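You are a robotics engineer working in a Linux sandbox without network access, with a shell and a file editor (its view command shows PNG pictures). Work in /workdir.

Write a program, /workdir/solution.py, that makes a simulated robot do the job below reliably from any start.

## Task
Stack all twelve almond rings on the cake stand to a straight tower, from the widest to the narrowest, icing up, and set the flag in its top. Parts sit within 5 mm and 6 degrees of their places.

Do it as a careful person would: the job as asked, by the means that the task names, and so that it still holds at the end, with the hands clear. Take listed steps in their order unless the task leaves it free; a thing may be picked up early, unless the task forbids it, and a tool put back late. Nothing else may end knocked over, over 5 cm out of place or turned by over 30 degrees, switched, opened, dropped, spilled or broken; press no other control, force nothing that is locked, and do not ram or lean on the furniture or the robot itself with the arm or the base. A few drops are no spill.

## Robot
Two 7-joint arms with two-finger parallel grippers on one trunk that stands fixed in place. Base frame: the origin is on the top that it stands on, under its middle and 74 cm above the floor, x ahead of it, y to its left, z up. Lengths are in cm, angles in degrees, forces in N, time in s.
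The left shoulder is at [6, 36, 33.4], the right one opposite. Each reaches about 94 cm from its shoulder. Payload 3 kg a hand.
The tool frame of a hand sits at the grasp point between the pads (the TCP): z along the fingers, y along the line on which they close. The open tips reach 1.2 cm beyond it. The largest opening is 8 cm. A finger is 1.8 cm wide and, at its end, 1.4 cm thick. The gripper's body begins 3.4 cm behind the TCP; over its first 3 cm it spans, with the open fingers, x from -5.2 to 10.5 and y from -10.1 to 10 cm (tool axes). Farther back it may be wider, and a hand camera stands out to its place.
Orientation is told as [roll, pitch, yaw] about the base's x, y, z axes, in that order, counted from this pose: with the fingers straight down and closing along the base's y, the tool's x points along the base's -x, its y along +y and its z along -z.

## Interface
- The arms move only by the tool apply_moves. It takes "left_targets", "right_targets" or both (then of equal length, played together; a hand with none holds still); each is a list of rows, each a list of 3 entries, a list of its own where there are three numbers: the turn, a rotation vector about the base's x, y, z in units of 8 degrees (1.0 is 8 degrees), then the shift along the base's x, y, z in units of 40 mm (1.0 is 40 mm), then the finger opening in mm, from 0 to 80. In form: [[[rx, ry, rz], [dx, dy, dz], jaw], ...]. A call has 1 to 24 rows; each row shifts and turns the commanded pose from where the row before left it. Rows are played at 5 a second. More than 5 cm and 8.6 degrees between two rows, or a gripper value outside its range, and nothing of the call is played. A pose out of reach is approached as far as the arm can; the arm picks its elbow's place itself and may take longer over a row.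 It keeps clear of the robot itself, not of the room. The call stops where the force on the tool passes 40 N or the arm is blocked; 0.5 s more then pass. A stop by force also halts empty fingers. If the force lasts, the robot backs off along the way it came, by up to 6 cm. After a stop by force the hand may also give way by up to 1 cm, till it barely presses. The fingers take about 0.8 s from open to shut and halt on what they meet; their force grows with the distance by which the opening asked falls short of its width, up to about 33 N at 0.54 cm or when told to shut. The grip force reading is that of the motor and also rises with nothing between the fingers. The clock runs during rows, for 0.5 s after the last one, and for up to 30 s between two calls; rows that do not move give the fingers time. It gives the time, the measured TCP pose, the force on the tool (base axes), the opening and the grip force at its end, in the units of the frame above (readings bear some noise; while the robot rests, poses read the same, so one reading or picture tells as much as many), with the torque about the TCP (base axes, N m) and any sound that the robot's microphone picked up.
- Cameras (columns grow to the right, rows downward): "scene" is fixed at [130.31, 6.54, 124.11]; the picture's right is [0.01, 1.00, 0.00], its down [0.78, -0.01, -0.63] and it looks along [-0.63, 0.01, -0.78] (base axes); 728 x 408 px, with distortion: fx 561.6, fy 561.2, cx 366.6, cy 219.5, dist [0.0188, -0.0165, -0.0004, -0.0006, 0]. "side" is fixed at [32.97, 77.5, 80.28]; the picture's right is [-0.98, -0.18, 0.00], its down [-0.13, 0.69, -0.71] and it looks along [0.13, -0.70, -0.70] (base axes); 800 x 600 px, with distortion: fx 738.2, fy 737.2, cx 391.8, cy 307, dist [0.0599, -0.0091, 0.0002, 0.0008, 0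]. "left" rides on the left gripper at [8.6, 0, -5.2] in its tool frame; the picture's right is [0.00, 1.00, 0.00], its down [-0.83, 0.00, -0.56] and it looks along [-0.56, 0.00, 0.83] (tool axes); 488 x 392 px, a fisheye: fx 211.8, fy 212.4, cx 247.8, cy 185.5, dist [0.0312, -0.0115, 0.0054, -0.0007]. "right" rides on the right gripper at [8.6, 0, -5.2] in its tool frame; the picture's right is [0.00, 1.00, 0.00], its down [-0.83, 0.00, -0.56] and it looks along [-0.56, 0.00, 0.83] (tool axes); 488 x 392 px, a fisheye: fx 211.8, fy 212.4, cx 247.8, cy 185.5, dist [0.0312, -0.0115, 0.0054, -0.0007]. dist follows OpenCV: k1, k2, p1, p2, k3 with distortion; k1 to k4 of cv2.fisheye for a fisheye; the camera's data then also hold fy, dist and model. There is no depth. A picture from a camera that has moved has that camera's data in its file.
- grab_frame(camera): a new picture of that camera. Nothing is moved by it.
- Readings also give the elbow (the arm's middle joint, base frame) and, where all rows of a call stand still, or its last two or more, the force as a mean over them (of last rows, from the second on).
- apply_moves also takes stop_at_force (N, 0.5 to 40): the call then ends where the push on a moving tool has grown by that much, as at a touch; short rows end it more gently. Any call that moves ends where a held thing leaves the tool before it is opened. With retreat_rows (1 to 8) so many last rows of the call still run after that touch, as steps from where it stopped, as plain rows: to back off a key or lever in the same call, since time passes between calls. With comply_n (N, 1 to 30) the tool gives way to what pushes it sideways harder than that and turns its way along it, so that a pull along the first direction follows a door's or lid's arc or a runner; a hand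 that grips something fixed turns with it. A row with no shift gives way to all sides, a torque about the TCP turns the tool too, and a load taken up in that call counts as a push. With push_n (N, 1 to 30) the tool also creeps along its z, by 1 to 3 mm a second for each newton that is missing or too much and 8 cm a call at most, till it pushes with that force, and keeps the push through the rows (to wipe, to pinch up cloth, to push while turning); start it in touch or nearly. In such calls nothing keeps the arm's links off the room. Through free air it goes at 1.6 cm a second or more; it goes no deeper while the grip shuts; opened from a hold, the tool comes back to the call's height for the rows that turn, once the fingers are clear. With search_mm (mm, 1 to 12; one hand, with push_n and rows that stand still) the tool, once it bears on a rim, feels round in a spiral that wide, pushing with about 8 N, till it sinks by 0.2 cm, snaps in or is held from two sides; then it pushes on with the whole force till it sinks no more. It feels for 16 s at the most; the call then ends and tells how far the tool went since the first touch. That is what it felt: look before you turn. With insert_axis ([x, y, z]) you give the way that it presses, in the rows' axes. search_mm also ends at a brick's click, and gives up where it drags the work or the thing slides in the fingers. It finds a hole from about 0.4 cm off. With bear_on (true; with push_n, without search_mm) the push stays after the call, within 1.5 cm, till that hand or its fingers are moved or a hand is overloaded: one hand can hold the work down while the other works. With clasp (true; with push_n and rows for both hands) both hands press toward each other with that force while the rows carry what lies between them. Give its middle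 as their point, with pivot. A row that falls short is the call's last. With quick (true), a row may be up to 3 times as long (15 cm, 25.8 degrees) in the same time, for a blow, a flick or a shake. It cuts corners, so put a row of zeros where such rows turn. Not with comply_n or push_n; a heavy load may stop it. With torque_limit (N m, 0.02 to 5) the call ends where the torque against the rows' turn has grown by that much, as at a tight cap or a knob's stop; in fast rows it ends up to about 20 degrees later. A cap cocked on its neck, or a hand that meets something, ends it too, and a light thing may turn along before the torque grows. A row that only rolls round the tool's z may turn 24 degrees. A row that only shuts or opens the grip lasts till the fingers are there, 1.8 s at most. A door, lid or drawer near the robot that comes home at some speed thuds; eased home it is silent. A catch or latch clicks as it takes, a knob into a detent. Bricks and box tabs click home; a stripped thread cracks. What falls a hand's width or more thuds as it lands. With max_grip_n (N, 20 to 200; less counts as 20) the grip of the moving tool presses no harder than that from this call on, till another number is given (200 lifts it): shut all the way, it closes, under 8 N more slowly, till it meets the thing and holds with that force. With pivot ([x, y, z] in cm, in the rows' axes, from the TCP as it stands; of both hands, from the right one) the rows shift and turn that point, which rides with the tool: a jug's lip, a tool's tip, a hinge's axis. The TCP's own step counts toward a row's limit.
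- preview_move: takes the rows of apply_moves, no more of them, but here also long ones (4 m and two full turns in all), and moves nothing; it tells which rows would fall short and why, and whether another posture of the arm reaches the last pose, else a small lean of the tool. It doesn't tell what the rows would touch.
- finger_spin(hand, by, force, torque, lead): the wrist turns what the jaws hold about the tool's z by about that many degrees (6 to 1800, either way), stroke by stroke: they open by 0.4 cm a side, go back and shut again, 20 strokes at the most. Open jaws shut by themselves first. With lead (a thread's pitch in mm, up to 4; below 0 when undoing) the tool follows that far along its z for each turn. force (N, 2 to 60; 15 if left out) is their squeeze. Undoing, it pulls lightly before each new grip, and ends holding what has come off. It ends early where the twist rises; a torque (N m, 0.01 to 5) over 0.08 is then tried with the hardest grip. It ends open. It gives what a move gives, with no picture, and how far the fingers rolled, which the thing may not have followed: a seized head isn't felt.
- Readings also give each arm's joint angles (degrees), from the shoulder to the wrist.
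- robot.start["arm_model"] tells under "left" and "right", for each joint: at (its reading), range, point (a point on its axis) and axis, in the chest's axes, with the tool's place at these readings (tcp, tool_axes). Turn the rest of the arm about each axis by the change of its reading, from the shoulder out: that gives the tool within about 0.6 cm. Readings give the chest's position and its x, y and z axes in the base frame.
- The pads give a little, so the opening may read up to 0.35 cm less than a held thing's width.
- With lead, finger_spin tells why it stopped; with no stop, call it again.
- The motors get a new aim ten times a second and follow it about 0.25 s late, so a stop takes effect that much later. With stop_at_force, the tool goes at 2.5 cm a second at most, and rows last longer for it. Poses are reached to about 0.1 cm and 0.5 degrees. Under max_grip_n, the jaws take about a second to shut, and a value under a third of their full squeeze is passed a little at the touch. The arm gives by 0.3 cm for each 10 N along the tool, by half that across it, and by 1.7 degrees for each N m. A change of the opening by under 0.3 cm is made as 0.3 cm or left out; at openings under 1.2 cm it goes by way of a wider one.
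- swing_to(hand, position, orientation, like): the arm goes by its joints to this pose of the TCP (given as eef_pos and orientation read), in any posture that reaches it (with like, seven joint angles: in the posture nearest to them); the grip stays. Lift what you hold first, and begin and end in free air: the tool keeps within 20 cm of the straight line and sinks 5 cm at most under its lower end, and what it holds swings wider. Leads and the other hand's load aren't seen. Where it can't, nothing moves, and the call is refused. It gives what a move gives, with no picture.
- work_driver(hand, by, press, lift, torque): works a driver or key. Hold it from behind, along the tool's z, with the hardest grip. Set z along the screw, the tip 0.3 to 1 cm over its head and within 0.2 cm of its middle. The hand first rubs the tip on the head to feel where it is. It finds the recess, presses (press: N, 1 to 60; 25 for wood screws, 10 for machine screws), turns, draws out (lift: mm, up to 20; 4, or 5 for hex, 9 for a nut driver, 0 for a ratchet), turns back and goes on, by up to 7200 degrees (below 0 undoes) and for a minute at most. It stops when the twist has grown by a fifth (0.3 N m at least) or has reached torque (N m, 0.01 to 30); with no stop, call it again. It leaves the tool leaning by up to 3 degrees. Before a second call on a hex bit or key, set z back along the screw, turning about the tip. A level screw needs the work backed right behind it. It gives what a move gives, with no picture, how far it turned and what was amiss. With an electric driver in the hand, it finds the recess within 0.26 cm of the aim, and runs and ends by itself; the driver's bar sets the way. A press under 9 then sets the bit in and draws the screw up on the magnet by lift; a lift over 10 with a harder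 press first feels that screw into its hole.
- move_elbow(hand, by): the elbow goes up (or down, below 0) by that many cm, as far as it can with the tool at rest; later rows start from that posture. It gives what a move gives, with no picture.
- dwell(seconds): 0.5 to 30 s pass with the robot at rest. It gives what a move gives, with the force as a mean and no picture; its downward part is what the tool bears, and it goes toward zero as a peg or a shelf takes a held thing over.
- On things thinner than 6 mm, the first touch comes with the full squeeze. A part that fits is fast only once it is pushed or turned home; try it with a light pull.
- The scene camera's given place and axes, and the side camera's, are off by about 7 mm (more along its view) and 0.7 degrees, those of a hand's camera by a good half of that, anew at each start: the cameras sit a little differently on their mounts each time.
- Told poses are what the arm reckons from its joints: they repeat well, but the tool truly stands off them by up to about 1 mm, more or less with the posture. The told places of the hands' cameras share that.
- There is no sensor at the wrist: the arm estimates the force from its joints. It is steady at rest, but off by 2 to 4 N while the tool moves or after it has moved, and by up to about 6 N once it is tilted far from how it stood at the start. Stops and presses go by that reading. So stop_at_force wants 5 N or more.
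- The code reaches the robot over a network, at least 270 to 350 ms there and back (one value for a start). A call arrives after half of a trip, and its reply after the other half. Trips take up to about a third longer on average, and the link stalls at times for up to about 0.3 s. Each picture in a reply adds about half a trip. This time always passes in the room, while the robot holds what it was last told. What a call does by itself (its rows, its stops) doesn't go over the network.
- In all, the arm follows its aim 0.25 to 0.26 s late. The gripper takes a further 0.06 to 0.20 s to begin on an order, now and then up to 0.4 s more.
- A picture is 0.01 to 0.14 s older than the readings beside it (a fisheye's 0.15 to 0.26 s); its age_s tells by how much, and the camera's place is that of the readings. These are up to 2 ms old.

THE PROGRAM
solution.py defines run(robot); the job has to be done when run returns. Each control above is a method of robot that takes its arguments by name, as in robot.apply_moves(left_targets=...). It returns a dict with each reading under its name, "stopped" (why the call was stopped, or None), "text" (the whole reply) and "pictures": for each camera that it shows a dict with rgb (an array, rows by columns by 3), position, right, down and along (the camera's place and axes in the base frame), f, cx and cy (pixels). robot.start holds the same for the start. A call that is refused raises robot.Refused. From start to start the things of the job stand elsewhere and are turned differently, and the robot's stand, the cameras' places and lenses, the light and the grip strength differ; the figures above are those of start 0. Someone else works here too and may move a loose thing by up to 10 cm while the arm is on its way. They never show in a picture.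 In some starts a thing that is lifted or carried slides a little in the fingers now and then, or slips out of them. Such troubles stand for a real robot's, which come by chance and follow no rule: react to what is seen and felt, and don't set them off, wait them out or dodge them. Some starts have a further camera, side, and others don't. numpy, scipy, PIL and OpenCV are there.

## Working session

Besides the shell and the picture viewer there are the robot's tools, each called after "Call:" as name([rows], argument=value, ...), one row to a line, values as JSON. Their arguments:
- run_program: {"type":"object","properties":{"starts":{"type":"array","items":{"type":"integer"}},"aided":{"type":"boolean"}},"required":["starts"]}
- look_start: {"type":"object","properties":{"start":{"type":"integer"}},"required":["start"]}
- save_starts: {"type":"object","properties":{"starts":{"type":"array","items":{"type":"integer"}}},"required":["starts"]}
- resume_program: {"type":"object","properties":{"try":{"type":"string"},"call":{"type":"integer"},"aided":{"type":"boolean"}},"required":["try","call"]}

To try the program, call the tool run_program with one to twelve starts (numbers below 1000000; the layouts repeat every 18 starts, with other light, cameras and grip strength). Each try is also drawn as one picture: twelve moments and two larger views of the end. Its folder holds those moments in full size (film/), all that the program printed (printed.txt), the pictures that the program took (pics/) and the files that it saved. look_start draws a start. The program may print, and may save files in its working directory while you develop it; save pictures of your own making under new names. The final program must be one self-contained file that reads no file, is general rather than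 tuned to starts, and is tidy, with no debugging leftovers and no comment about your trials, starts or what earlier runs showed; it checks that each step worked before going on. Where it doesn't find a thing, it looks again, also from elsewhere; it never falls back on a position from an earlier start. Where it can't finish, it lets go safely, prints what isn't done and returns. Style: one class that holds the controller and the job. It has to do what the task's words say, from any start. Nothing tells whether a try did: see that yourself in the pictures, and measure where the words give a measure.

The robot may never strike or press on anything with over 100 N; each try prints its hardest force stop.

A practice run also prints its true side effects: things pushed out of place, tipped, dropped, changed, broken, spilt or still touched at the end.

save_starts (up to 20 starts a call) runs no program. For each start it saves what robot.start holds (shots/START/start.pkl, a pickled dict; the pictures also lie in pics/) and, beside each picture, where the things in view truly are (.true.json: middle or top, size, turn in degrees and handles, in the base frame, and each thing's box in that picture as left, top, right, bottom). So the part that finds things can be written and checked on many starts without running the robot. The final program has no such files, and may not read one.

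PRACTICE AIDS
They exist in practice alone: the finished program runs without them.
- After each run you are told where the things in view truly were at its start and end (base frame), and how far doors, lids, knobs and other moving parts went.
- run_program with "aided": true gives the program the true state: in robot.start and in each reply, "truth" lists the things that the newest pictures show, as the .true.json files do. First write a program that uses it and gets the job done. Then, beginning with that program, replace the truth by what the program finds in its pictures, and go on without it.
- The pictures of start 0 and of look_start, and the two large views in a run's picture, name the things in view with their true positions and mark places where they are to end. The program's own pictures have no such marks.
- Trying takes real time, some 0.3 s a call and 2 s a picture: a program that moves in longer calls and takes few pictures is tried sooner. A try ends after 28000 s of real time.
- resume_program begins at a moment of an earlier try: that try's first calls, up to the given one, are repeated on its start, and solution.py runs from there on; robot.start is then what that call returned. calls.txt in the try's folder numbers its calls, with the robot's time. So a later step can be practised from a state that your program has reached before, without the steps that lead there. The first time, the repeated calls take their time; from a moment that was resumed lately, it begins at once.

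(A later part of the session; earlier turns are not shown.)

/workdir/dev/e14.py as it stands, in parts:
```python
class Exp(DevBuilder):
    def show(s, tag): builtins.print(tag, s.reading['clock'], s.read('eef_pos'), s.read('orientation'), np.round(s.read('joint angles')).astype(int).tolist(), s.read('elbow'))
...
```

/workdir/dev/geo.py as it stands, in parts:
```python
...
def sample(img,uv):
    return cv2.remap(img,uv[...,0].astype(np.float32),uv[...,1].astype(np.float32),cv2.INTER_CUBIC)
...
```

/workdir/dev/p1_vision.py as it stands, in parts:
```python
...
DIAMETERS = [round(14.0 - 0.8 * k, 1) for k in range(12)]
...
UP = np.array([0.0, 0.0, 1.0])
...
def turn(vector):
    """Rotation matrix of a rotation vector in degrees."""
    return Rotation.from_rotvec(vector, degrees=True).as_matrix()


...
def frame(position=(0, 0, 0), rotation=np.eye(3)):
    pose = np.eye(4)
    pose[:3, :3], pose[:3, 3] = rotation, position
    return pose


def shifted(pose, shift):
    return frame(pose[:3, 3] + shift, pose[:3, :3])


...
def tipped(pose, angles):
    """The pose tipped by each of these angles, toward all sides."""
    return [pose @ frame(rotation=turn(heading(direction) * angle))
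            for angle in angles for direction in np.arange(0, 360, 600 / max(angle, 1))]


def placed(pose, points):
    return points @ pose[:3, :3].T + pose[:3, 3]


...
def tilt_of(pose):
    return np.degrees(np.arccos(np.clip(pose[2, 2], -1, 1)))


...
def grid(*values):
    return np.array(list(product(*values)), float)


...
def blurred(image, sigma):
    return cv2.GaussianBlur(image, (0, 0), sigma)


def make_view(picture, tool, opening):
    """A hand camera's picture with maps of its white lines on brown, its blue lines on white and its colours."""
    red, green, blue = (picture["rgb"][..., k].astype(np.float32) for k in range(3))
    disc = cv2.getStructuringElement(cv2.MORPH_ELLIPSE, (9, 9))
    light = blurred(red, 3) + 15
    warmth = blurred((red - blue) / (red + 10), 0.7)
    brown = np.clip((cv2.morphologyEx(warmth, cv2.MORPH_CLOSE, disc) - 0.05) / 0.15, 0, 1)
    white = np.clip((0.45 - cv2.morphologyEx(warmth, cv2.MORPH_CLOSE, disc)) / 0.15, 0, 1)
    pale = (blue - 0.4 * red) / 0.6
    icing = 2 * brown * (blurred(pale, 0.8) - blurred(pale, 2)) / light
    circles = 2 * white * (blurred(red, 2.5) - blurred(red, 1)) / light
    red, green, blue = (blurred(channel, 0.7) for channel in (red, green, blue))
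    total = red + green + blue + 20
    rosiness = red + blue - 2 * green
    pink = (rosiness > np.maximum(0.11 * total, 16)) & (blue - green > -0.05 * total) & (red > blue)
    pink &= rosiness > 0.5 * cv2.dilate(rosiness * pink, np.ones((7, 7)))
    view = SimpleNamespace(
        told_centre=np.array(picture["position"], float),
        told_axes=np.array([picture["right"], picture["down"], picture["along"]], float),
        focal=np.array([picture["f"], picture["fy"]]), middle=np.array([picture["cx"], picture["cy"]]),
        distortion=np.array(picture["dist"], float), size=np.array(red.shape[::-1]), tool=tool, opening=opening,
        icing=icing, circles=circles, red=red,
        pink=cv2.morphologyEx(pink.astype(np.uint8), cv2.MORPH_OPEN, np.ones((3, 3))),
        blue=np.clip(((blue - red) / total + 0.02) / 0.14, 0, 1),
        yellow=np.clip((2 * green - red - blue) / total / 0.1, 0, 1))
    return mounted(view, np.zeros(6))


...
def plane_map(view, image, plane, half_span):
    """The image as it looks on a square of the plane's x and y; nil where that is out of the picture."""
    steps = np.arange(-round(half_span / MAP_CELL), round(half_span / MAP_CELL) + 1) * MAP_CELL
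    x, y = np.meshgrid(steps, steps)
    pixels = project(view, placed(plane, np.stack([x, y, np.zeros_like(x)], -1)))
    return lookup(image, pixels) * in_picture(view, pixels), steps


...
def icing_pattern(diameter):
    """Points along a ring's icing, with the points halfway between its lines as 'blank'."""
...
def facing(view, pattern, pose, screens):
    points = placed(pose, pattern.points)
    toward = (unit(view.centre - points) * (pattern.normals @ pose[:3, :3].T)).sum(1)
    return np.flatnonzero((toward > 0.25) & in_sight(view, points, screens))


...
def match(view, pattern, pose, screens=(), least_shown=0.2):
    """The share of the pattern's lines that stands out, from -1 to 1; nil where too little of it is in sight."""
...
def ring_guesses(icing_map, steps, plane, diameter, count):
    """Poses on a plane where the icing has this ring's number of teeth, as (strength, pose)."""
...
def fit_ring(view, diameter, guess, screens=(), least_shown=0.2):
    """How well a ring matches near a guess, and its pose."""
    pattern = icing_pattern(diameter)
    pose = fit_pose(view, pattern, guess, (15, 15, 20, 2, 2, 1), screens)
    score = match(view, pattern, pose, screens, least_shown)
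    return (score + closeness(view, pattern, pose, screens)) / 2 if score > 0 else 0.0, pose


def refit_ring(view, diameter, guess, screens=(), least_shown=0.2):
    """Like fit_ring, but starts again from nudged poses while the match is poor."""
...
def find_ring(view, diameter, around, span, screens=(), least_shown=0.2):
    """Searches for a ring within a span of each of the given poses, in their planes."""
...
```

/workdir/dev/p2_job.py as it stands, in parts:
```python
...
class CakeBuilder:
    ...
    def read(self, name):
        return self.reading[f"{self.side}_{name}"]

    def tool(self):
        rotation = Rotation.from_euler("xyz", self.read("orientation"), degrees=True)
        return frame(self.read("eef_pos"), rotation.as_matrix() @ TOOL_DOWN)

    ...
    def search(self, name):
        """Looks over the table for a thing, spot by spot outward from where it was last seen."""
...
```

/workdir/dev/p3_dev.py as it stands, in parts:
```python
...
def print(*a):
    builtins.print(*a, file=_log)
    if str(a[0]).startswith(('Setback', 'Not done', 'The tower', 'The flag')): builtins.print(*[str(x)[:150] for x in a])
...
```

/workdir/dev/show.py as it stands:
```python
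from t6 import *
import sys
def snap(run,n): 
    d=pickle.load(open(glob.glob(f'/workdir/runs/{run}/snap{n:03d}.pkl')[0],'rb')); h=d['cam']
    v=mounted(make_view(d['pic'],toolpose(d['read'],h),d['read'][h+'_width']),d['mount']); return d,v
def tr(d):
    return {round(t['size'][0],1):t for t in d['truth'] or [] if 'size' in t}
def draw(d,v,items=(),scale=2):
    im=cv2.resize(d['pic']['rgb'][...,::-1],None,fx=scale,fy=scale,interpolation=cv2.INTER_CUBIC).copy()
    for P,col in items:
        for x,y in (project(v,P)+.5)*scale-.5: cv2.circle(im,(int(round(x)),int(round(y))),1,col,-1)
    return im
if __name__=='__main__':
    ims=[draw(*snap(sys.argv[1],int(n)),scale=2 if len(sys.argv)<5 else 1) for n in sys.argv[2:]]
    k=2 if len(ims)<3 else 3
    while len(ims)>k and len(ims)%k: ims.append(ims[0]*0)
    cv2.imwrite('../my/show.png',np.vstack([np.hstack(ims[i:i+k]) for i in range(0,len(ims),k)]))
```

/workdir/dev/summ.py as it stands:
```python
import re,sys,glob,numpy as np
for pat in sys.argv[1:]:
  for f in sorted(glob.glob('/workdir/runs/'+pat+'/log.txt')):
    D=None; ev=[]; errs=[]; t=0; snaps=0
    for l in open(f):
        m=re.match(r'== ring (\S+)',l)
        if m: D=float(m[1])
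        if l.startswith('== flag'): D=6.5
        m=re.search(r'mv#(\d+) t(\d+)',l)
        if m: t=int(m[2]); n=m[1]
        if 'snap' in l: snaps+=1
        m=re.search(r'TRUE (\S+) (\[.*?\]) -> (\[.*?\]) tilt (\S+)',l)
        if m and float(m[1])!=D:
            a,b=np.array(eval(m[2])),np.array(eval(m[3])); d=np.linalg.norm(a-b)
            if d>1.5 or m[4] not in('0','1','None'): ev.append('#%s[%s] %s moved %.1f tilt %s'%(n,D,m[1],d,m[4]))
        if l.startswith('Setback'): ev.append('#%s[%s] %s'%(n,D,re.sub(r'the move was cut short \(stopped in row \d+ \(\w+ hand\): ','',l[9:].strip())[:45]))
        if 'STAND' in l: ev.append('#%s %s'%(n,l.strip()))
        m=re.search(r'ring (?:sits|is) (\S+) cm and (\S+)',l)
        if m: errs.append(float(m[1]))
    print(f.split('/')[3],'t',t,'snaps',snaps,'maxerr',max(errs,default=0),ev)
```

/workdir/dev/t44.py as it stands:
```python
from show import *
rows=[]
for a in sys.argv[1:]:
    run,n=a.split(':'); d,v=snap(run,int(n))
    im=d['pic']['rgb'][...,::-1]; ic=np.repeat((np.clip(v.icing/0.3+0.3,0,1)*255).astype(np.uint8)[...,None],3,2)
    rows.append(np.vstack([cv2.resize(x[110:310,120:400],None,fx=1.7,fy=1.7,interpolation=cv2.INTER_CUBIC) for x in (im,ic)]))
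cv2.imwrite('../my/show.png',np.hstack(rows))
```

```bash
cd /workdir/dev; cp p1_vision.py p1_v4.py; cp p2_job.py p2_v4.py; python3 summ.py '063_*'; grep -n "TRUE 8.4" ../runs/063_start51/log.txt | cut -c1-200; grep -n -A40 "== ring 8.4" ../runs/063_start50/log.txt | cut -c1-220 | head -70; cat t6.py | head -30; du -sh ../runs; df -h /workdir | tail -1
```

```text
063_start48 t 632 snaps 83 maxerr 0.14 ["#222[6.8] the 6.8 cm ring isn't in the fingers.", "#261[5.2] the 5.2 cm ring isn't in the fingers.", "#314[6.5] the flag isn't in the fingers."]
063_start49 t 574 snaps 88 maxerr 0.12 ['#199[8.4] the held thing left the tool; the commanded p', '#299[5.2] the held thing left the tool; the commanded p']
063_start50 t 813 snaps 92 maxerr 0.13 ["#200[8.4] the 8.4 cm ring isn't in the fingers.", "#355[6.5] the fingers didn't get hold of the flag.", "#418[6.5] the fingers didn't get hold of the flag.", "#481[6.5] the fingers didn't get hold of the flag."]
063_start51 t 568 snaps 91 maxerr 0.14 []
063_start52 t 609 snaps 89 maxerr 0.17 ['#177[9.2] the held thing left the tool; the commanded p', '#214[8.4] the held thing left the tool; the commanded p']
063_start53 t 543 snaps 88 maxerr 0.14 []
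271:      TRUE 8.4 [21.3, -28.7, 1.1] -> [25.3, -21.8, 1.1] tilt 0 yaw -43.0
286:      TRUE 8.4 [25.3, -21.8, 1.1] -> [25.3, -21.8, 4.0] tilt 0 yaw -43.0
290:      TRUE 8.4 [25.3, -21.8, 4.0] -> [38.2, 7.3, 14.6] tilt 0 yaw -16.0
294:      TRUE 8.4 [38.2, 7.3, 14.6] -> [38.1, 7.4, 13.7] tilt 0 yaw -16.0
296:      TRUE 8.4 [38.1, 7.4, 13.7] -> [38.1, 7.4, 13.2] tilt 0 yaw -16.0
244:== ring 8.4
245-      pv left hand would fall short: row 11 (row 11: the arm would meet the robot's body; short by 1.8 cm and 0.0 degrees; no clear posture reaches the last pose from here; it does with the tool turned by [-15.0, 2.0
246-      pv left hand would fall short: row 11 (row 11: the arm would meet the robot's body; short by 3.4 cm and 0.0 degrees; no clear posture reaches the last pose from here; it does with the tool turned by [-15.0, -1.
247-      mv#189 t284 18 [16.8, -23.15, 10.95] [0.2, -13.9, -150.4] w 2.47 0.0 F [-1.3, -2.2, -3.0] q [62, 28, 16, 119, 12, 31, -84] pv 3
248-      snap 47 ['pick_ring', 'approach_ring']
249-      seen 8.4(16.9,-27.5) 7.6(8.4,-14.5) 6.8(58.9,34.4) 6.0(28.6,-15.9) 5.2(62.5,15.1) | stand [37.1  6.6] | flag (array([53.2, 14. ,  2. ]), 65, 0.7)
250-      pv left hand would fall short: row 5 (row 5: the arm would meet the robot's body; short by 2.0 cm and 0.0 degrees; no clear posture reaches the last pose from here; it does with the tool turned by [-15.0, 2.0, 
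251-      pv left hand would fall short: row 7 (row 7: the arm would meet the robot's body; short by 3.5 cm and 0.0 degrees; no clear posture reaches the last pose from here; it does with the tool turned by [-15.0, -1.0,
252-      mv#194 t290 6 [15.26, -24.53, 3.5] [0.0, -13.8, -150.5] w 2.47 0.0 F [-1.4, 0.2, -2.5] q [56, 41, 23, 115, -4, 24, -74] pv 3
253-      snap 48 ['pick_ring', 'approach_ring']
254-    approach_ring refit_ring 0.91 (array([ 16.95, -27.47,   1.07]), np.float64(0.7))
255-      mv#196 t292 5 [15.32, -24.57, 1.96] [0.0, -13.8, -150.5] w 2.47 0.0 F [-2.1, -0.5, -1.9] q [56, 43, 23, 114, -4, 23, -74] pv 0
256-      mv#197 t294 4 [15.32, -24.56, 1.95] [-0.1, -13.8, -150.5] w 1.64 3.9 F [-2.0, -0.5, -1.7] q [56, 43, 23, 114, -4, 23, -74] pv 0
257-      mv#198 t295 2 [15.31, -24.56, 1.95] [-0.1, -13.8, -150.5] w 1.64 3.7 F [-2.0, -0.5, -1.9] q [56, 43, 23, 114, -4, 23, -74] pv 0
258-      mv#199 t297 4 [15.31, -24.56, 1.95] [-0.1, -13.9, -150.5] w 1.62 7.4 F [-2.0, -0.4, -1.8] q [56, 43, 23, 114, -4, 23, -74] pv 0
259-      TRUE 8.4 [16.7, -27.6, 1.1] -> [16.9, -27.5, 3.7] tilt 14 yaw -62.0
260-      mv#200 t298 3 [15.3, -24.51, 4.99] [-0.1, -13.8, -150.5] w 1.6 7.6 F [-1.2, -1.5, -4.1] q [55, 39, 24, 115, -3, 25, -74] pv 0
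261-      snap 49 ['pick_ring', 'see_held_ring']
262-    see_held_ring refit_ring 0.36 (array([ 16.95, -27.2 ,   3.46]), np.float64(11.6))
263-    see_held_ring find_ring 0.39 (array([ 17.07, -28.1 ,   3.38]), np.float64(10.3))
264-Setback: the 8.4 cm ring isn't in the fingers.
265-      TRUE 8.4 [16.9, -27.5, 3.7] -> [17.1, -27.4, 5.5] tilt 21 yaw -58.0
266-      mv#202 t301 3 [15.32, -24.53, 6.92] [-0.1, -13.9, -150.5] w 1.58 6.5 F [-1.2, 0.1, -2.1] q [54, 36, 25, 116, -3, 27, -74] pv 0
267-      TRUE 9.2 [37.0, 6.7, 11.9] -> [37.4, 7.4, 11.9] tilt 0 yaw -113.0
268-      TRUE 8.4 [17.1, -27.4, 5.5] -> [37.2, 6.6, 14.3] tilt 16 yaw -30.0
269-      mv#205 t307 21 [34.22, 8.33, 15.47] [0.1, -14.6, -120.3] w 1.56 6.8 F [-2.3, 0.5, -1.9] q [10, -7, 33, 157, 37, 31, -109] pv 2
270-      snap 50 ['carry_to', 'see_held_ring']
271-    see_held_ring refit_ring 0.97 (array([37.1 ,  6.48, 14.34]), np.float64(14.1))
272-      TRUE 8.4 [37.2, 6.6, 14.3] -> [37.2, 6.8, 14.5] tilt 2 yaw -30.0
273-      mv#207 t310 6 [34.3, 8.72, 15.51] [3.2, -28.3, -121.2] w 1.56 6.5 F [-0.1, -0.3, -2.7] q [12, -6, 26, 157, 58, 36, -132] pv 0
274-      snap 51 ['carry_to', 'see_held_ring']
275-    see_held_ring refit_ring 0.98 (array([37.1 ,  6.68, 14.51]), np.float64(0.9))
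276-      TRUE 8.4 [37.2, 6.8, 14.5] -> [37.1, 6.7, 13.7] tilt 1 yaw -30.0
277-      mv#209 t311 3 [34.26, 8.63, 14.72] [3.5, -29.1, -120.8] w 1.56 6.5 F [-0.9, -0.2, -1.1] q [13, -5, 26, 157, 61, 35, -134] pv 0
278-      TRUE 8.4 [37.1, 6.7, 13.7] -> [37.2, 6.7, 13.2] tilt 1 yaw -29.0
279-      mv#210 t313 3 [34.27, 8.65, 14.2] [3.5, -29.1, -120.8] w 1.56 6.1 F [1.2, 0.3, 0.8] q [13, -4, 26, 156, 61, 34, -135] pv 0
280-      mv#211 t314 4 [34.27, 8.65, 14.2] [3.5, -29.1, -120.8] w 2.46 0.1 F [1.2, 0.3, 0.9] q [13, -4, 26, 156, 61, 34, -135] pv 0
281-      mv#212 t316 4 [34.29, 8.64, 18.14] [3.5, -29.0, -120.8] w 2.46 0.1 F [-1.1, -0.3, -2.4] q [12, -12, 26, 157, 57, 41, -129] pv 0
282-      snap 52 ['next_step', 'place_ring']
283-    place_ring refit_ring 0.92 (array([37.13,  6.65, 13.11]), np.float64(0.6))
284-The 8.4 cm ring is 0.09 cm and 0.6 degrees off its place.
from p1_vision import *
import pickle, json, time, glob
def toolpose(d,h): return frame(d[h+'_eef_pos'],Rotation.from_euler('xyz',d[h+'_orientation'],degrees=True).as_matrix()@TOOL_DOWN)
def truth(i):
    T={}
    for f in glob.glob(f'/workdir/shots/{i}/pics/*.true.json'):
        for t in json.load(open(f))['things']: T[t['size'][0]]=t
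    return T
if __name__=='__main__':
  for i in range(18):
    d=pickle.load(open(f'/workdir/shots/{i}/start.pkl','rb')); T=truth(i); h='right' if i==12 else 'left'
    t0=time.time(); v=make_view(d['pictures'][h],toolpose(d,h),8)
    plane=frame((*d[h+'_eef_pos'][:2],1.7)); m,st=plane_map(v,v.icing,plane,36); line=''
    for D in DIAMETERS:
        g=ring_guesses(m,st,plane,D,2); q,p,sz=max([(*fit_ring(v,D,p),sz) for sz,p in g],key=lambda f:f[0])
        e=np.linalg.norm(p[:2,3]-T[D]['centre'][:2])
        line+=' %s%.2f/%02d'%('*' if e<1.5 else ' ',q,sz*1000)
    q,p=find_stand(v,plane[:2,3],30)
    line+=' st %.2f %.1f'%(q,np.linalg.norm(p[:2,3]-T[19.0]['centre'][:2]))
    for c,o in pink_blobs(v):
        p,e=fit_marzipan([(v,o)],frame((*c[:2],1.97)),(9,9,.01)); R,sc=fit_cloth([v],p[:3,3],True)
        line+=' | z%.1f e%.1f d%.1f yaw%+d s%.2f'%(c[2],e,np.linalg.norm(p[:2,3]-(T[6.5]['centre']-1.65*heading(T[6.5]['yaw']))[:2]),wrapped(bearing(R[:,0])-T[6.5]['yaw']),sc)
    print(i,line,'%.1fs'%(time.time()-t0))
4.9G	../runs
/dev/vda        252G  6.4G   75G   8% /
```

```bash
cd /workdir/dev; python3 t44.py 063_start48:56 063_start48:57 063_start50:49; cat > t50.py <<'E'
import re,glob,collections,numpy as np
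S=collections.defaultdict(list)
for f in sorted(glob.glob('/workdir/runs/0[4-6]*/log.txt')):
    n=None
    for l in open(f):
        m=re.search(r'snap (\d+)',l)
        if m: n=m[1]
        m=re.match(r'\s+(\w+) refit_ring (\S+)',l)
        if m: S[m[1]].append((float(m[2]),f.split('/')[3],n))
for k,v in S.items():
    a=np.array([x[0] for x in v]); print(k,len(a),np.percentile(a,[1,5,25,50]).round(2), [(x[0],x[1][:3]+'_'+x[1][9:],x[2]) for x in sorted(v) if x[0]<0.72][:40])
E
python3 t50.py
```

```text
approach_ring 437 [0.87 0.89 0.93 0.95] [(0.18, '063_51', '57'), (0.69, '063_48', '56'), (0.7, '063_48', '66')]
see_held_ring 845 [0.66 0.84 0.91 0.94] [(0.23, '049_20', '41'), (0.25, '058_25', '55'), (0.28, '049_20', '42'), (0.3, '060_44', '40'), (0.36, '063_50', '49'), (0.38, '058_25', '14'), (0.41, '063_48', '67'), (0.42, '063_48', '57'), (0.63, '049_30', '79'), (0.7, '058_22', '24')]
place_ring 400 [0.91 0.93 0.95 0.97] []
```

View /workdir/my/show.png

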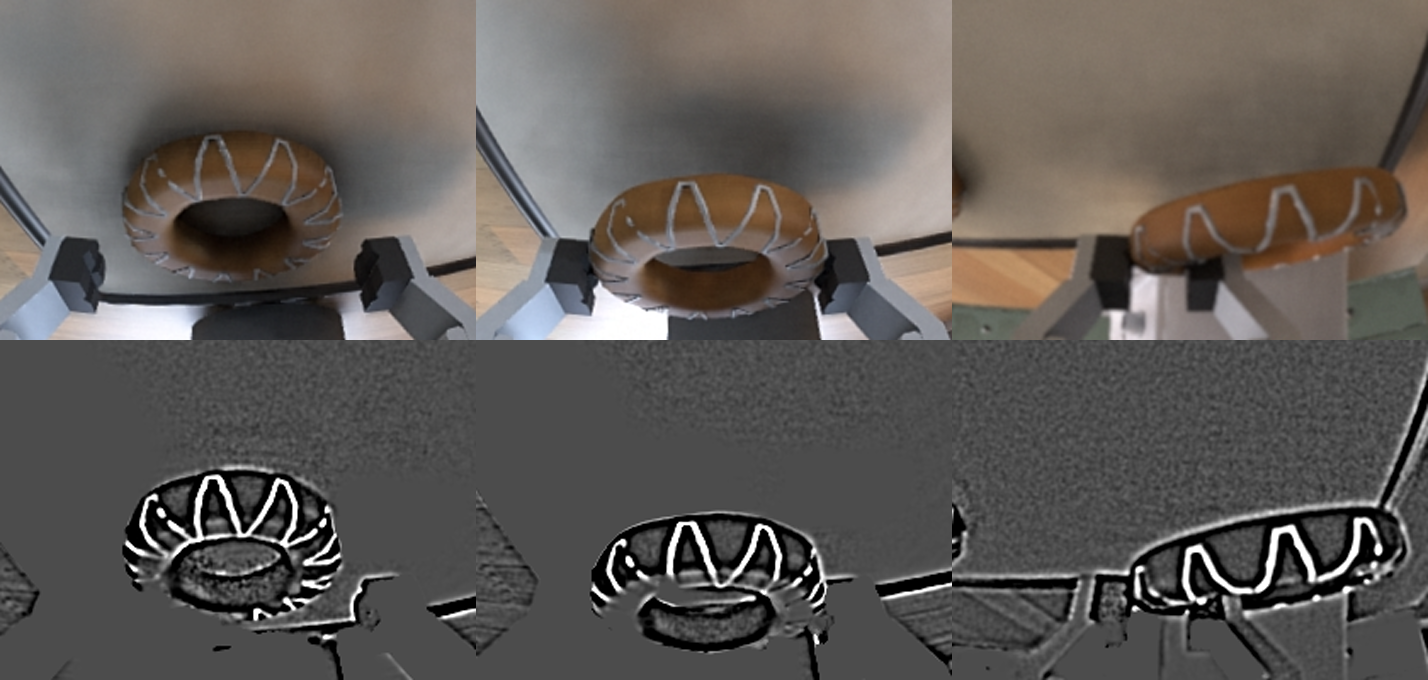

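```bash
cd /workdir/dev; cat > t51.py <<'E'
from show import *
import p1_vision as V
def variant(d,v,kind):
    red,green,blue=(d['pic']['rgb'][...,k].astype(np.float32) for k in range(3))
    disc = cv2.getStructuringElement(cv2.MORPH_ELLIPSE, (9, 9))
    light = blurred(red, 3) + 15
    warmth = blurred((red - blue) / (red + 10), 0.7)
    closed=cv2.morphologyEx(warmth, cv2.MORPH_CLOSE, disc)
    brown = np.clip((closed - 0.05) / 0.15, 0, 1)
    if kind==0: return v.icing
    if kind==1:
        k=np.clip(1-blurred(closed,2),0.4,0.8)
        hp=lambda a: blurred(a,0.8)-blurred(a,2)
        return 2*brown*(hp(blue)-k*hp(red))/(1-k)/light
    if kind==2:
        k=np.clip(1-blurred(closed,2),0.4,0.8)
        hp=lambda a: blurred(a,0.8)-blurred(a,2)
        return np.maximum(v.icing,2*brown*(hp(blue)-k*hp(red))/(1-k)/light)
    if kind==3:
        brown = np.clip((closed - 0.0) / 0.1, 0, 1)
        k=np.clip(1-blurred(closed,2),0.4,0.9)
        hp=lambda a: blurred(a,0.8)-blurred(a,2)
        return 2*brown*(hp(blue)-k*hp(red))/np.maximum(1-k,0.2)/light
if __name__=='__main__':
  rows=[]
  for a in sys.argv[1:]:
    run,n=a.split(':'); d,v=snap(run,int(n)); r=[d['pic']['rgb'][...,::-1]]
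    D=d['load']['name']; ex=v.tool@d['load']['pose']; ic0=v.icing
    for kind in (0,1,3):
        v.icing=ic0; v.icing=variant(d,v,kind); s,p=refit_ring(v,D,ex); print(a,kind,round(s,2),p[:3,3].round(2),round(tilt_of(p),1),tr(d)[D]['centre'],tr(d)[D].get('tilt'))
        r.append(np.repeat((np.clip(v.icing/0.3+0.3,0,1)*255).astype(np.uint8)[...,None],3,2))
    rows.append(np.hstack([cv2.resize(x[180:310,150:350],None,fx=2,fy=2,interpolation=cv2.INTER_CUBIC) for x in r]))
  cv2.imwrite('../my/show.png',np.vstack(rows))
E
python3 t51.py 063_start48:57 063_start48:67 049_start30:79 058_start22:24
```

```text
063_start48:57 0 0.42 [ 9.34 11.8   4.13] 0.4 [9.2, 11.7, 4.0] 0
063_start48:57 1 0.52 [ 9.35 11.78  4.11] 0.1 [9.2, 11.7, 4.0] 0
063_start48:57 3 0.71 [ 9.37 11.78  4.07] 1.1 [9.2, 11.7, 4.0] 0
063_start48:67 0 0.41 [29.72 13.11  4.21] 1.7 [29.6, 13.0, 4.1] 0
063_start48:67 1 0.46 [29.73 13.1   4.18] 0.8 [29.6, 13.0, 4.1] 0
063_start48:67 3 0.76 [29.75 13.09  4.17] 0.3 [29.6, 13.0, 4.1] 0
049_start30:79 0 0.63 [29.9  12.84  4.23] 0.9 [29.8, 12.9, 4.1] 0
049_start30:79 1 0.84 [29.91 12.85  4.22] 0.5 [29.8, 12.9, 4.1] 0
049_start30:79 3 0.98 [29.89 12.85  4.18] 0.6 [29.8, 12.9, 4.1] 0
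058_start22:24 0 0.7 [ 28.29 -13.81   4.09] 0.7 [28.4, -13.9, 4.0] 0
058_start22:24 1 0.79 [ 28.29 -13.81   4.06] 0.4 [28.4, -13.9, 4.0] 0
058_start22:24 3 0.86 [ 28.32 -13.82   4.05] 0.1 [28.4, -13.9, 4.0] 0
```

View /workdir/my/show.png

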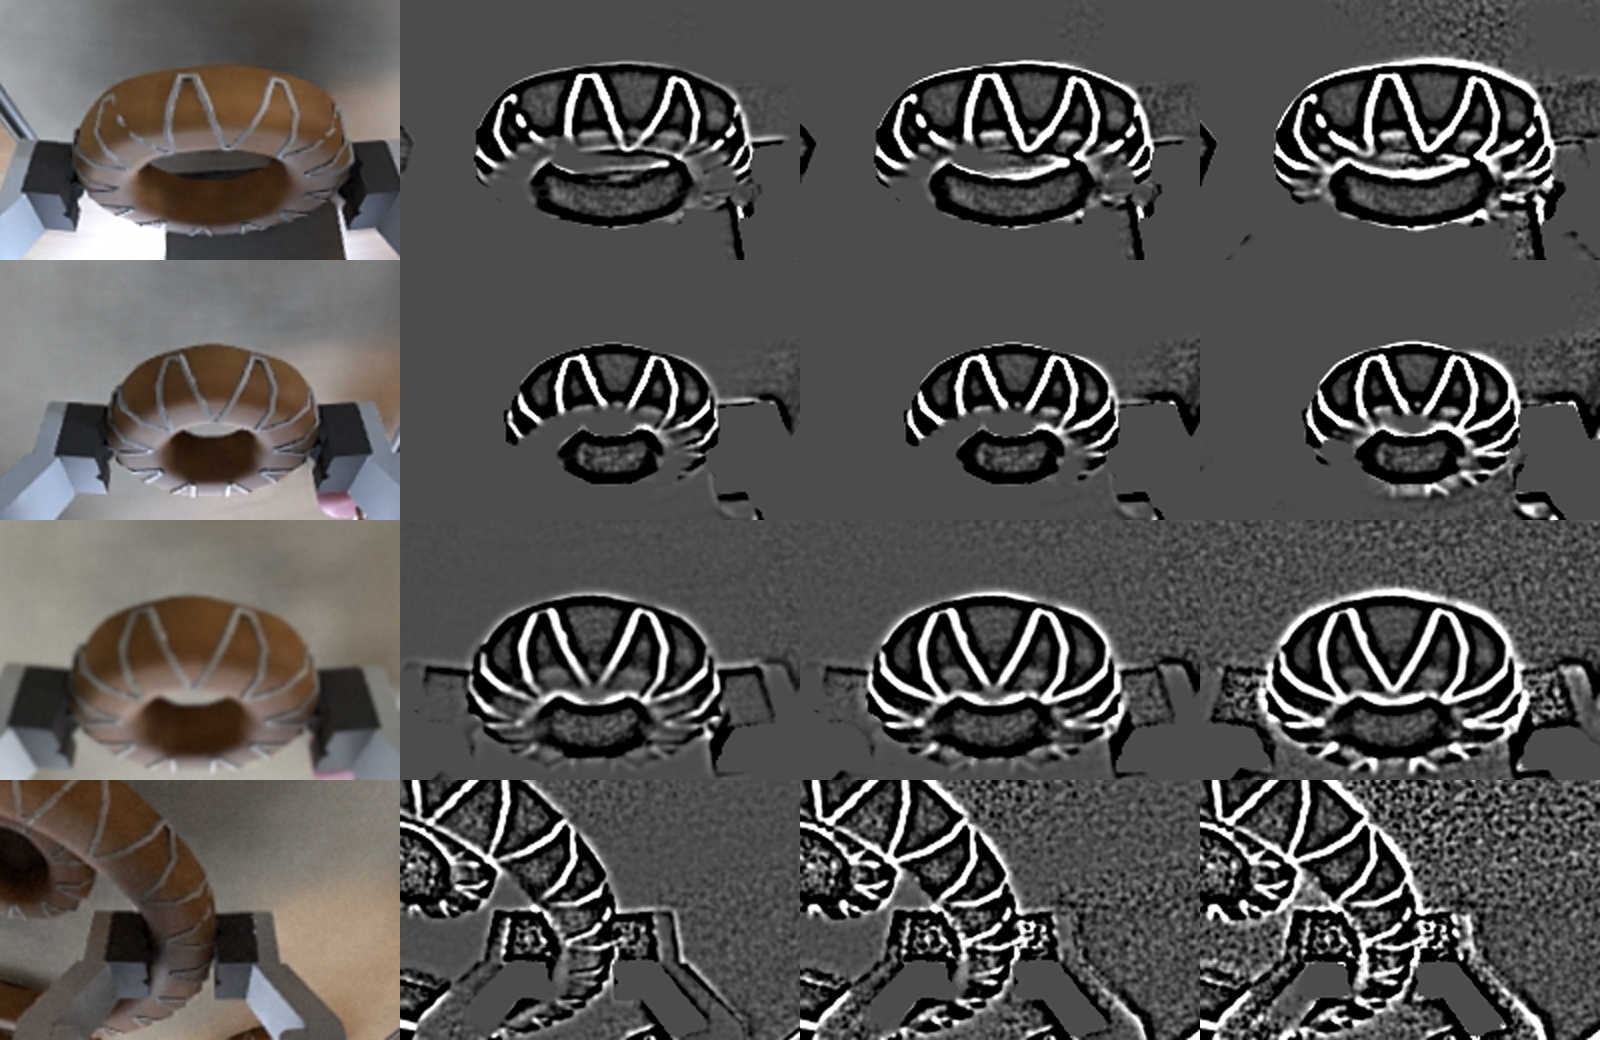

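```bash
cd /workdir/dev; cat > t52.py <<'E'
from show import *
import re,random,multiprocessing as mp
def icing(d,kind):
    red,green,blue=(d['pic']['rgb'][...,k].astype(np.float32) for k in range(3))
    disc = cv2.getStructuringElement(cv2.MORPH_ELLIPSE, (9, 9))
    light = blurred(red, 3) + 15
    warmth = blurred((red - blue) / (red + 10), 0.7)
    closed=cv2.morphologyEx(warmth, cv2.MORPH_CLOSE, disc)
    hp=lambda a: blurred(a,0.8)-blurred(a,2)
    lo,span,kmax,den=kind
    brown=np.clip((closed-lo)/span,0,1); k=np.clip(1-blurred(closed,2),0.4,kmax)
    return 2*brown*(hp(blue)-k*hp(red))/np.maximum(1-k,den)/light
KINDS=[(0.05,0.15,0.4,0.6),(0,0.1,0.9,0.2),(0,0.1,0.9,0.4),(0,0.1,0.9,0.6),(-0.05,0.15,1.0,0.4),(-0.05,0.1,1.0,0.5)]
def job(a):
    run,n,what=a; d,v=snap(run,n); T=tr(d); out=[]
    for kind in KINDS:
        v.icing=icing(d,kind)
        if what=='held':
            D=d['load']['name']; s,p=refit_ring(v,D,v.tool@d['load']['pose'])
            out.append((s,np.linalg.norm(p[:3,3]-T[D]['centre']) if D in T else 9, abs(tilt_of(p)-(T[D].get('tilt') or 0)) if D in T else 9))
        else:
            plane=frame((*v.tool[:2,3],1.7)); m,st=plane_map(v,v.icing,plane,22); good=[];bad=[0]
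            for D in DIAMETERS[len(d['tower']):]:
                best=0
                for _,g in ring_guesses(m,st,plane,D,3):
                    s,p=fit_ring(v,D,g,d['tower'],0.75)
                    if s>0.5 and np.linalg.norm(p[:3,3]-v.centre)<24: s,p=refit_ring(v,D,p,d['tower'],0.75)
                    if D in T and np.linalg.norm(p[:2,3]-T[D]['centre'][:2])<1: best=max(best,s)
                    else: bad.append(s)
                good.append(best)
            out.append((sum(g>0.7 for g in good),max(bad),good[0]))
    return a,out
if __name__=='__main__':
    held=[];over=[]
    for f in sorted(glob.glob('/workdir/runs/06[03]*/log.txt')+glob.glob('/workdir/runs/05[89]*/log.txt')+glob.glob('/workdir/runs/049*/log.txt')):
        run=f.split('/')[3]; prev=None
        for l in open(f):
            m=re.search(r'snap (\d+)',l)
            if m: n=int(m[1])
            m=re.match(r'\s+see_held_ring refit_ring (\S+)',l)
            if m: held.append((float(m[1]),run,n))
            if l.startswith('      seen') and prev and 'approach_ring' in prev: over.append((run,n,'over'))
            prev=l
    random.seed(0); held.sort()
    H=[(r,n,'held') for s,r,n in held[:40]+random.sample(held[40:],60)]; O=random.sample(over,70)
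    with mp.Pool(2) as P: R=P.map(job,H+O)
    pickle.dump(R,open('t52.pkl','wb'))
    for k,kind in enumerate(KINDS):
        h=np.array([o[k] for a,o in R if a[2]=='held']); o=np.array([o[k] for a,o in R if a[2]=='over']); ok=h[:,1]<0.45
        print(kind,'held ok',ok.sum(),'pct',np.percentile(h[ok,0],[0,3,10,50]).round(2),'err',h[ok,1].mean().round(3),'tilt',h[ok,2].mean().round(2),h[ok,2].max().round(1),'wrong',np.sort(h[~ok,0])[::-1][:5].round(2),'| seen',o[:,0].sum(),'false',np.sort(o[:,1])[::-1][:4].round(2),'target',np.percentile(o[:,2],[0,5,50]).round(2))
E
time OMP_NUM_THREADS=1 timeout 570 python3 t52.py
```

```text
(0.05, 0.15, 0.4, 0.6) held ok 95 pct [0.36 0.58 0.77 0.91] err 0.148 tilt 0.51 2.4 wrong [0.4  0.36 0.28 0.25 0.23] | seen 159.0 false [0.78 0.78 0.78 0.76] target [0.   0.63 0.97]
(0, 0.1, 0.9, 0.2) held ok 95 pct [0.71 0.83 0.85 0.92] err 0.142 tilt 0.45 1.1 wrong [0.54 0.36 0.34 0.32 0.28] | seen 158.0 false [0.83 0.79 0.78 0.78] target [0.   0.42 0.97]
(0, 0.1, 0.9, 0.4) held ok 97 pct [0.67 0.81 0.85 0.93] err 0.142 tilt 0.46 1.1 wrong [0.41 0.35 0.29] | seen 159.0 false [0.81 0.78 0.78 0.76] target [0.   0.63 0.97]
(0, 0.1, 0.9, 0.6) held ok 99 pct [0.25 0.62 0.83 0.92] err 0.149 tilt 0.61 11.2 wrong [0.33] | seen 159.0 false [0.79 0.79 0.78 0.75] target [0.   0.63 0.97]
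(-0.05, 0.15, 1.0, 0.4) held ok 97 pct [0.78 0.82 0.85 0.93] err 0.142 tilt 0.45 1.2 wrong [0.41 0.35 0.29] | seen 159.0 false [0.81 0.78 0.78 0.76] target [0.   0.63 0.97]
(-0.05, 0.1, 1.0, 0.5) held ok 96 pct [0.8  0.82 0.85 0.93] err 0.144 tilt 0.46 1.0 wrong [0.37 0.32 0.32 0.31] | seen 159.0 false [0.8  0.79 0.78 0.76] target [0.   0.63 0.97]
real	2m52.549s
user	5m10.867s
sys	0m3.087s
```

```bash
cd /workdir/dev; python3 - <<'E'
s=open('p1_vision.py').read()
old=s[s.index('    disc = cv2.getStructuringElement'):s.index('    red, green, blue = (blurred(channel, 0.7)')]
new='''    disc = cv2.getStructuringElement(cv2.MORPH_ELLIPSE, (9, 9))
    light = blurred(red, 3) + 15
    warmth = cv2.morphologyEx(blurred((red - blue) / (red + 10), 0.7), cv2.MORPH_CLOSE, disc)
    brown = np.clip(0.5 + warmth / 0.1, 0, 1)
    white = np.clip((0.45 - warmth) / 0.15, 0, 1)
    fine_red, fine_blue = (blurred(channel, 0.8) - blurred(channel, 2) for channel in (red, blue))
    icing = 3.6 * brown * (fine_blue - np.clip(1 - blurred(warmth, 2), 0.4, 1) * fine_red) / light
    circles = 2 * white * (blurred(red, 2.5) - blurred(red, 1)) / light
'''
open('p1_vision.py','w').write(s.replace(old,new))
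E
cat > t53.py <<'E'
from show import *
ims=[]
for a in sys.argv[1:]:
    run,n=a.split(':'); d,v=snap(run,int(n)); D=d['load']['name']; ex=v.tool@d['load']['pose']; T=tr(d).get(D,{})
    s,p=refit_ring(v,D,ex); t0=time.time()
    around=[shifted(pose, UP * slide) for slide in (0, -0.6, -1.2, 0.6) for pose in tipped(ex, (0, 10, 20))]
    s2,p2=find_ring(v,D,around,2.5); t1=time.time()
    piv=[v.tool@frame((0,0,z),turn((0,a,0)))@d['load']['pose'] for a in range(-40,41,8) for z in (0,0.4,0.8)]
    fits=sorted([fit_ring(v,D,q) for q in piv],key=lambda f:-f[0]); s3,p3=refit_ring(v,D,fits[0][1])
    f=lambda s,p:'%.2f %s t%.0f'%(s,p[:3,3].round(1),tilt_of(p))
    print(a,D,'F',d['read'][d['cam']+'_finger_force'],'true',T.get('centre'),T.get('tilt'),'|',f(s,p),'|',f(s2,p2),'|',f(s3,p3),'%.1f %.1f'%(t1-t0,time.time()-t1))
    sb,pb=max((s,p),(s2,p2),(s3,p3),key=lambda f:f[0]); pat=icing_pattern(D)
    ims.append(draw(d,v,[(placed(pb,pat.points[facing(v,pat,pb,())]),(0,255,0))],scale=1))
while len(ims)%3: ims.append(ims[0]*0)
cv2.imwrite('../my/show.png',np.vstack([np.hstack(ims[i:i+3]) for i in range(0,len(ims),3)]))
E
python3 t53.py 063_start50:49 049_start20:41 049_start20:42 058_start25:55 058_start25:14 060_start44:40
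```

```text
063_start50:49 8.4 F 7.6 true [16.9, -27.5, 3.7] 14 | 0.96 [ 16.9 -27.6   3.8] t13 | 0.47 [ 15.3 -29.6   2.7] t9 | 0.94 [ 16.9 -27.6   3.8] t13 1.1 0.2
049_start20:41 10.0 F 5.4 true [37.8, 6.5, 11.4] 4 | 0.40 [38.3  6.9 12.1] t3 | 0.92 [38.   6.5 11.5] t4 | 0.91 [38.   6.5 11.5] t4 1.2 0.2
049_start20:42 10.0 F 5.7 true [37.8, 6.5, 11.4] 4 | 0.28 [38.2  6.3 12.2] t6 | 0.46 [36.8  6.4 10.5] t8 | 0.93 [38.   6.5 11.4] t4 1.3 0.2
058_start25:55 11.6 F 9.4 true [41.2, 6.1, 10.9] 0 | 0.95 [41.2  6.1 10.8] t0 | 0.95 [41.2  6.1 10.8] t0 | 0.95 [41.2  6.1 10.8] t0 1.2 0.3
058_start25:14 14.0 F 6.5 true [9.4, -12.8, 3.7] 7 | 0.23 [  9.5 -12.9   4.1] t3 | 0.34 [ 10.5 -12.2   3.9] t8 | 0.85 [  9.5 -12.8   3.7] t7 1.7 0.4
060_start44:40 10.0 F 9.0 true [37.3, 6.9, 11.7] 2 | 0.88 [37.5  6.9 11.7] t1 | 0.88 [37.5  6.9 11.7] t1 | 0.88 [37.5  6.9 11.7] t1 1.0 0.2
```

View /workdir/my/show.png

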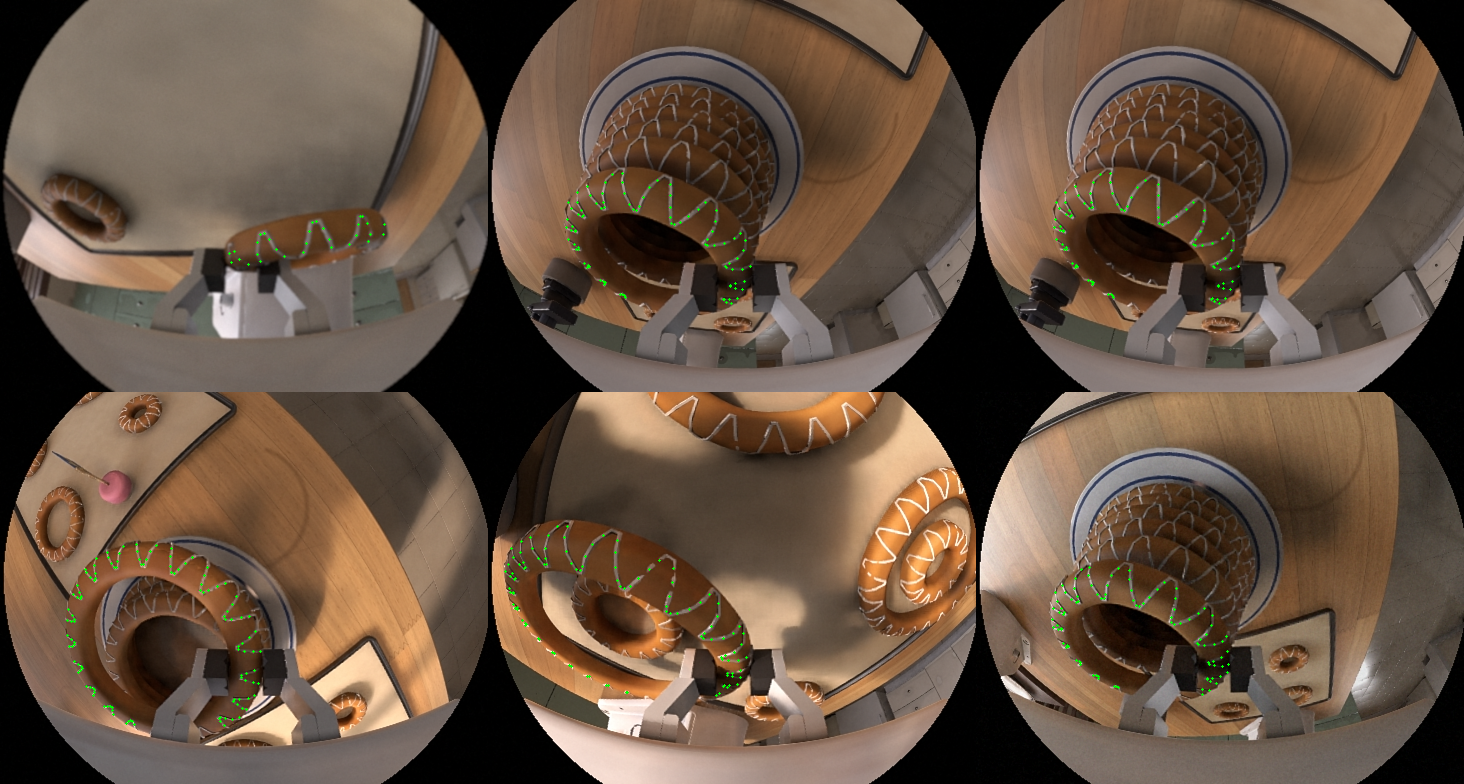

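```bash
cd /workdir/dev; cat > t54.py <<'E'
from show import *
import re,random,multiprocessing as mp
def best(v,D,G):
    fits=sorted([fit_ring(v,D,q) for q in G],key=lambda f:-f[0])
    return max((refit_ring(v,D,p) for _,p in fits[:3]),key=lambda f:f[0])
def job(a):
    run,n,seed=a; d,v=snap(run,n); D=d['load']['name']; s0,true=refit_ring(v,D,v.tool@d['load']['pose'])
    if s0<0.8: return None
    r=np.random.default_rng(seed); M=frame((r.uniform(-.7,.7),0,r.uniform(0,1.0)),turn((r.uniform(-9,9),r.uniform(-25,25),r.uniform(-5,5))))
    L=np.linalg.inv(M)@np.linalg.inv(v.tool)@true; out=[]
    for k in range(4):
        t=time.time()
        if k==0: s,p=find_ring(v,D,[shifted(pose, UP * slide) for slide in (0, -0.6, -1.2, 0.6) for pose in tipped(v.tool@L, (0, 10, 20))],2.5)
        if k==1: s,p=best(v,D,[v.tool@frame((0,0,z),turn((0,a,0)))@L for z,a in grid((0,.4,.8),range(-32,33,8))])
        if k==2: s,p=best(v,D,[v.tool@frame((x,0,z),turn((b,a,0)))@L for x,z,a,b in grid((-.5,0,.5),(0,.4,.8),range(-32,33,8),(-7,0,7))])
        if k==3: s,p=best(v,D,[v.tool@frame(q[:3],turn(q[3:]))@L for q in np.random.default_rng(0).uniform((-.8,0,-.1,-10,-35,-6),(.8,0,1.2,10,35,6),(400,6))])
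        out.append((s,np.linalg.norm(p[:3,3]-true[:3,3])<0.25,time.time()-t))
    return out
if __name__=='__main__':
    held=[]
    for f in sorted(glob.glob('/workdir/runs/06[03]*/log.txt')):
        for l in open(f):
            m=re.search(r"snap (\d+).*see_held_ring",l)
            if m: held.append((f.split('/')[3],int(m[1]),len(held)))
    random.seed(1)
    with mp.Pool(2) as P: R=np.array([r for r in P.map(job,random.sample(held,70)) if r])
    for k in range(4): print(k,'ok',R[:,k,1].mean().round(2),'wrong scores',np.sort(R[R[:,k,1]==0,k,0])[::-1][:6].round(2),'t',R[:,k,2].mean().round(1))
    print('0 or 3',(R[:,0,1]+R[:,3,1]>0).mean())
E
time OMP_NUM_THREADS=1 timeout 570 python3 t54.py
```

```text
0 ok 0.73 wrong scores [0.51 0.51 0.48 0.48 0.46 0.46] t 1.0
1 ok 0.83 wrong scores [0.48 0.43 0.43 0.42 0.41 0.4 ] t 0.4
2 ok 1.0 wrong scores [] t 1.4
3 ok 1.0 wrong scores [] t 2.4
0 or 3 1.0
real	3m8.544s
user	6m3.462s
sys	0m0.332s
```

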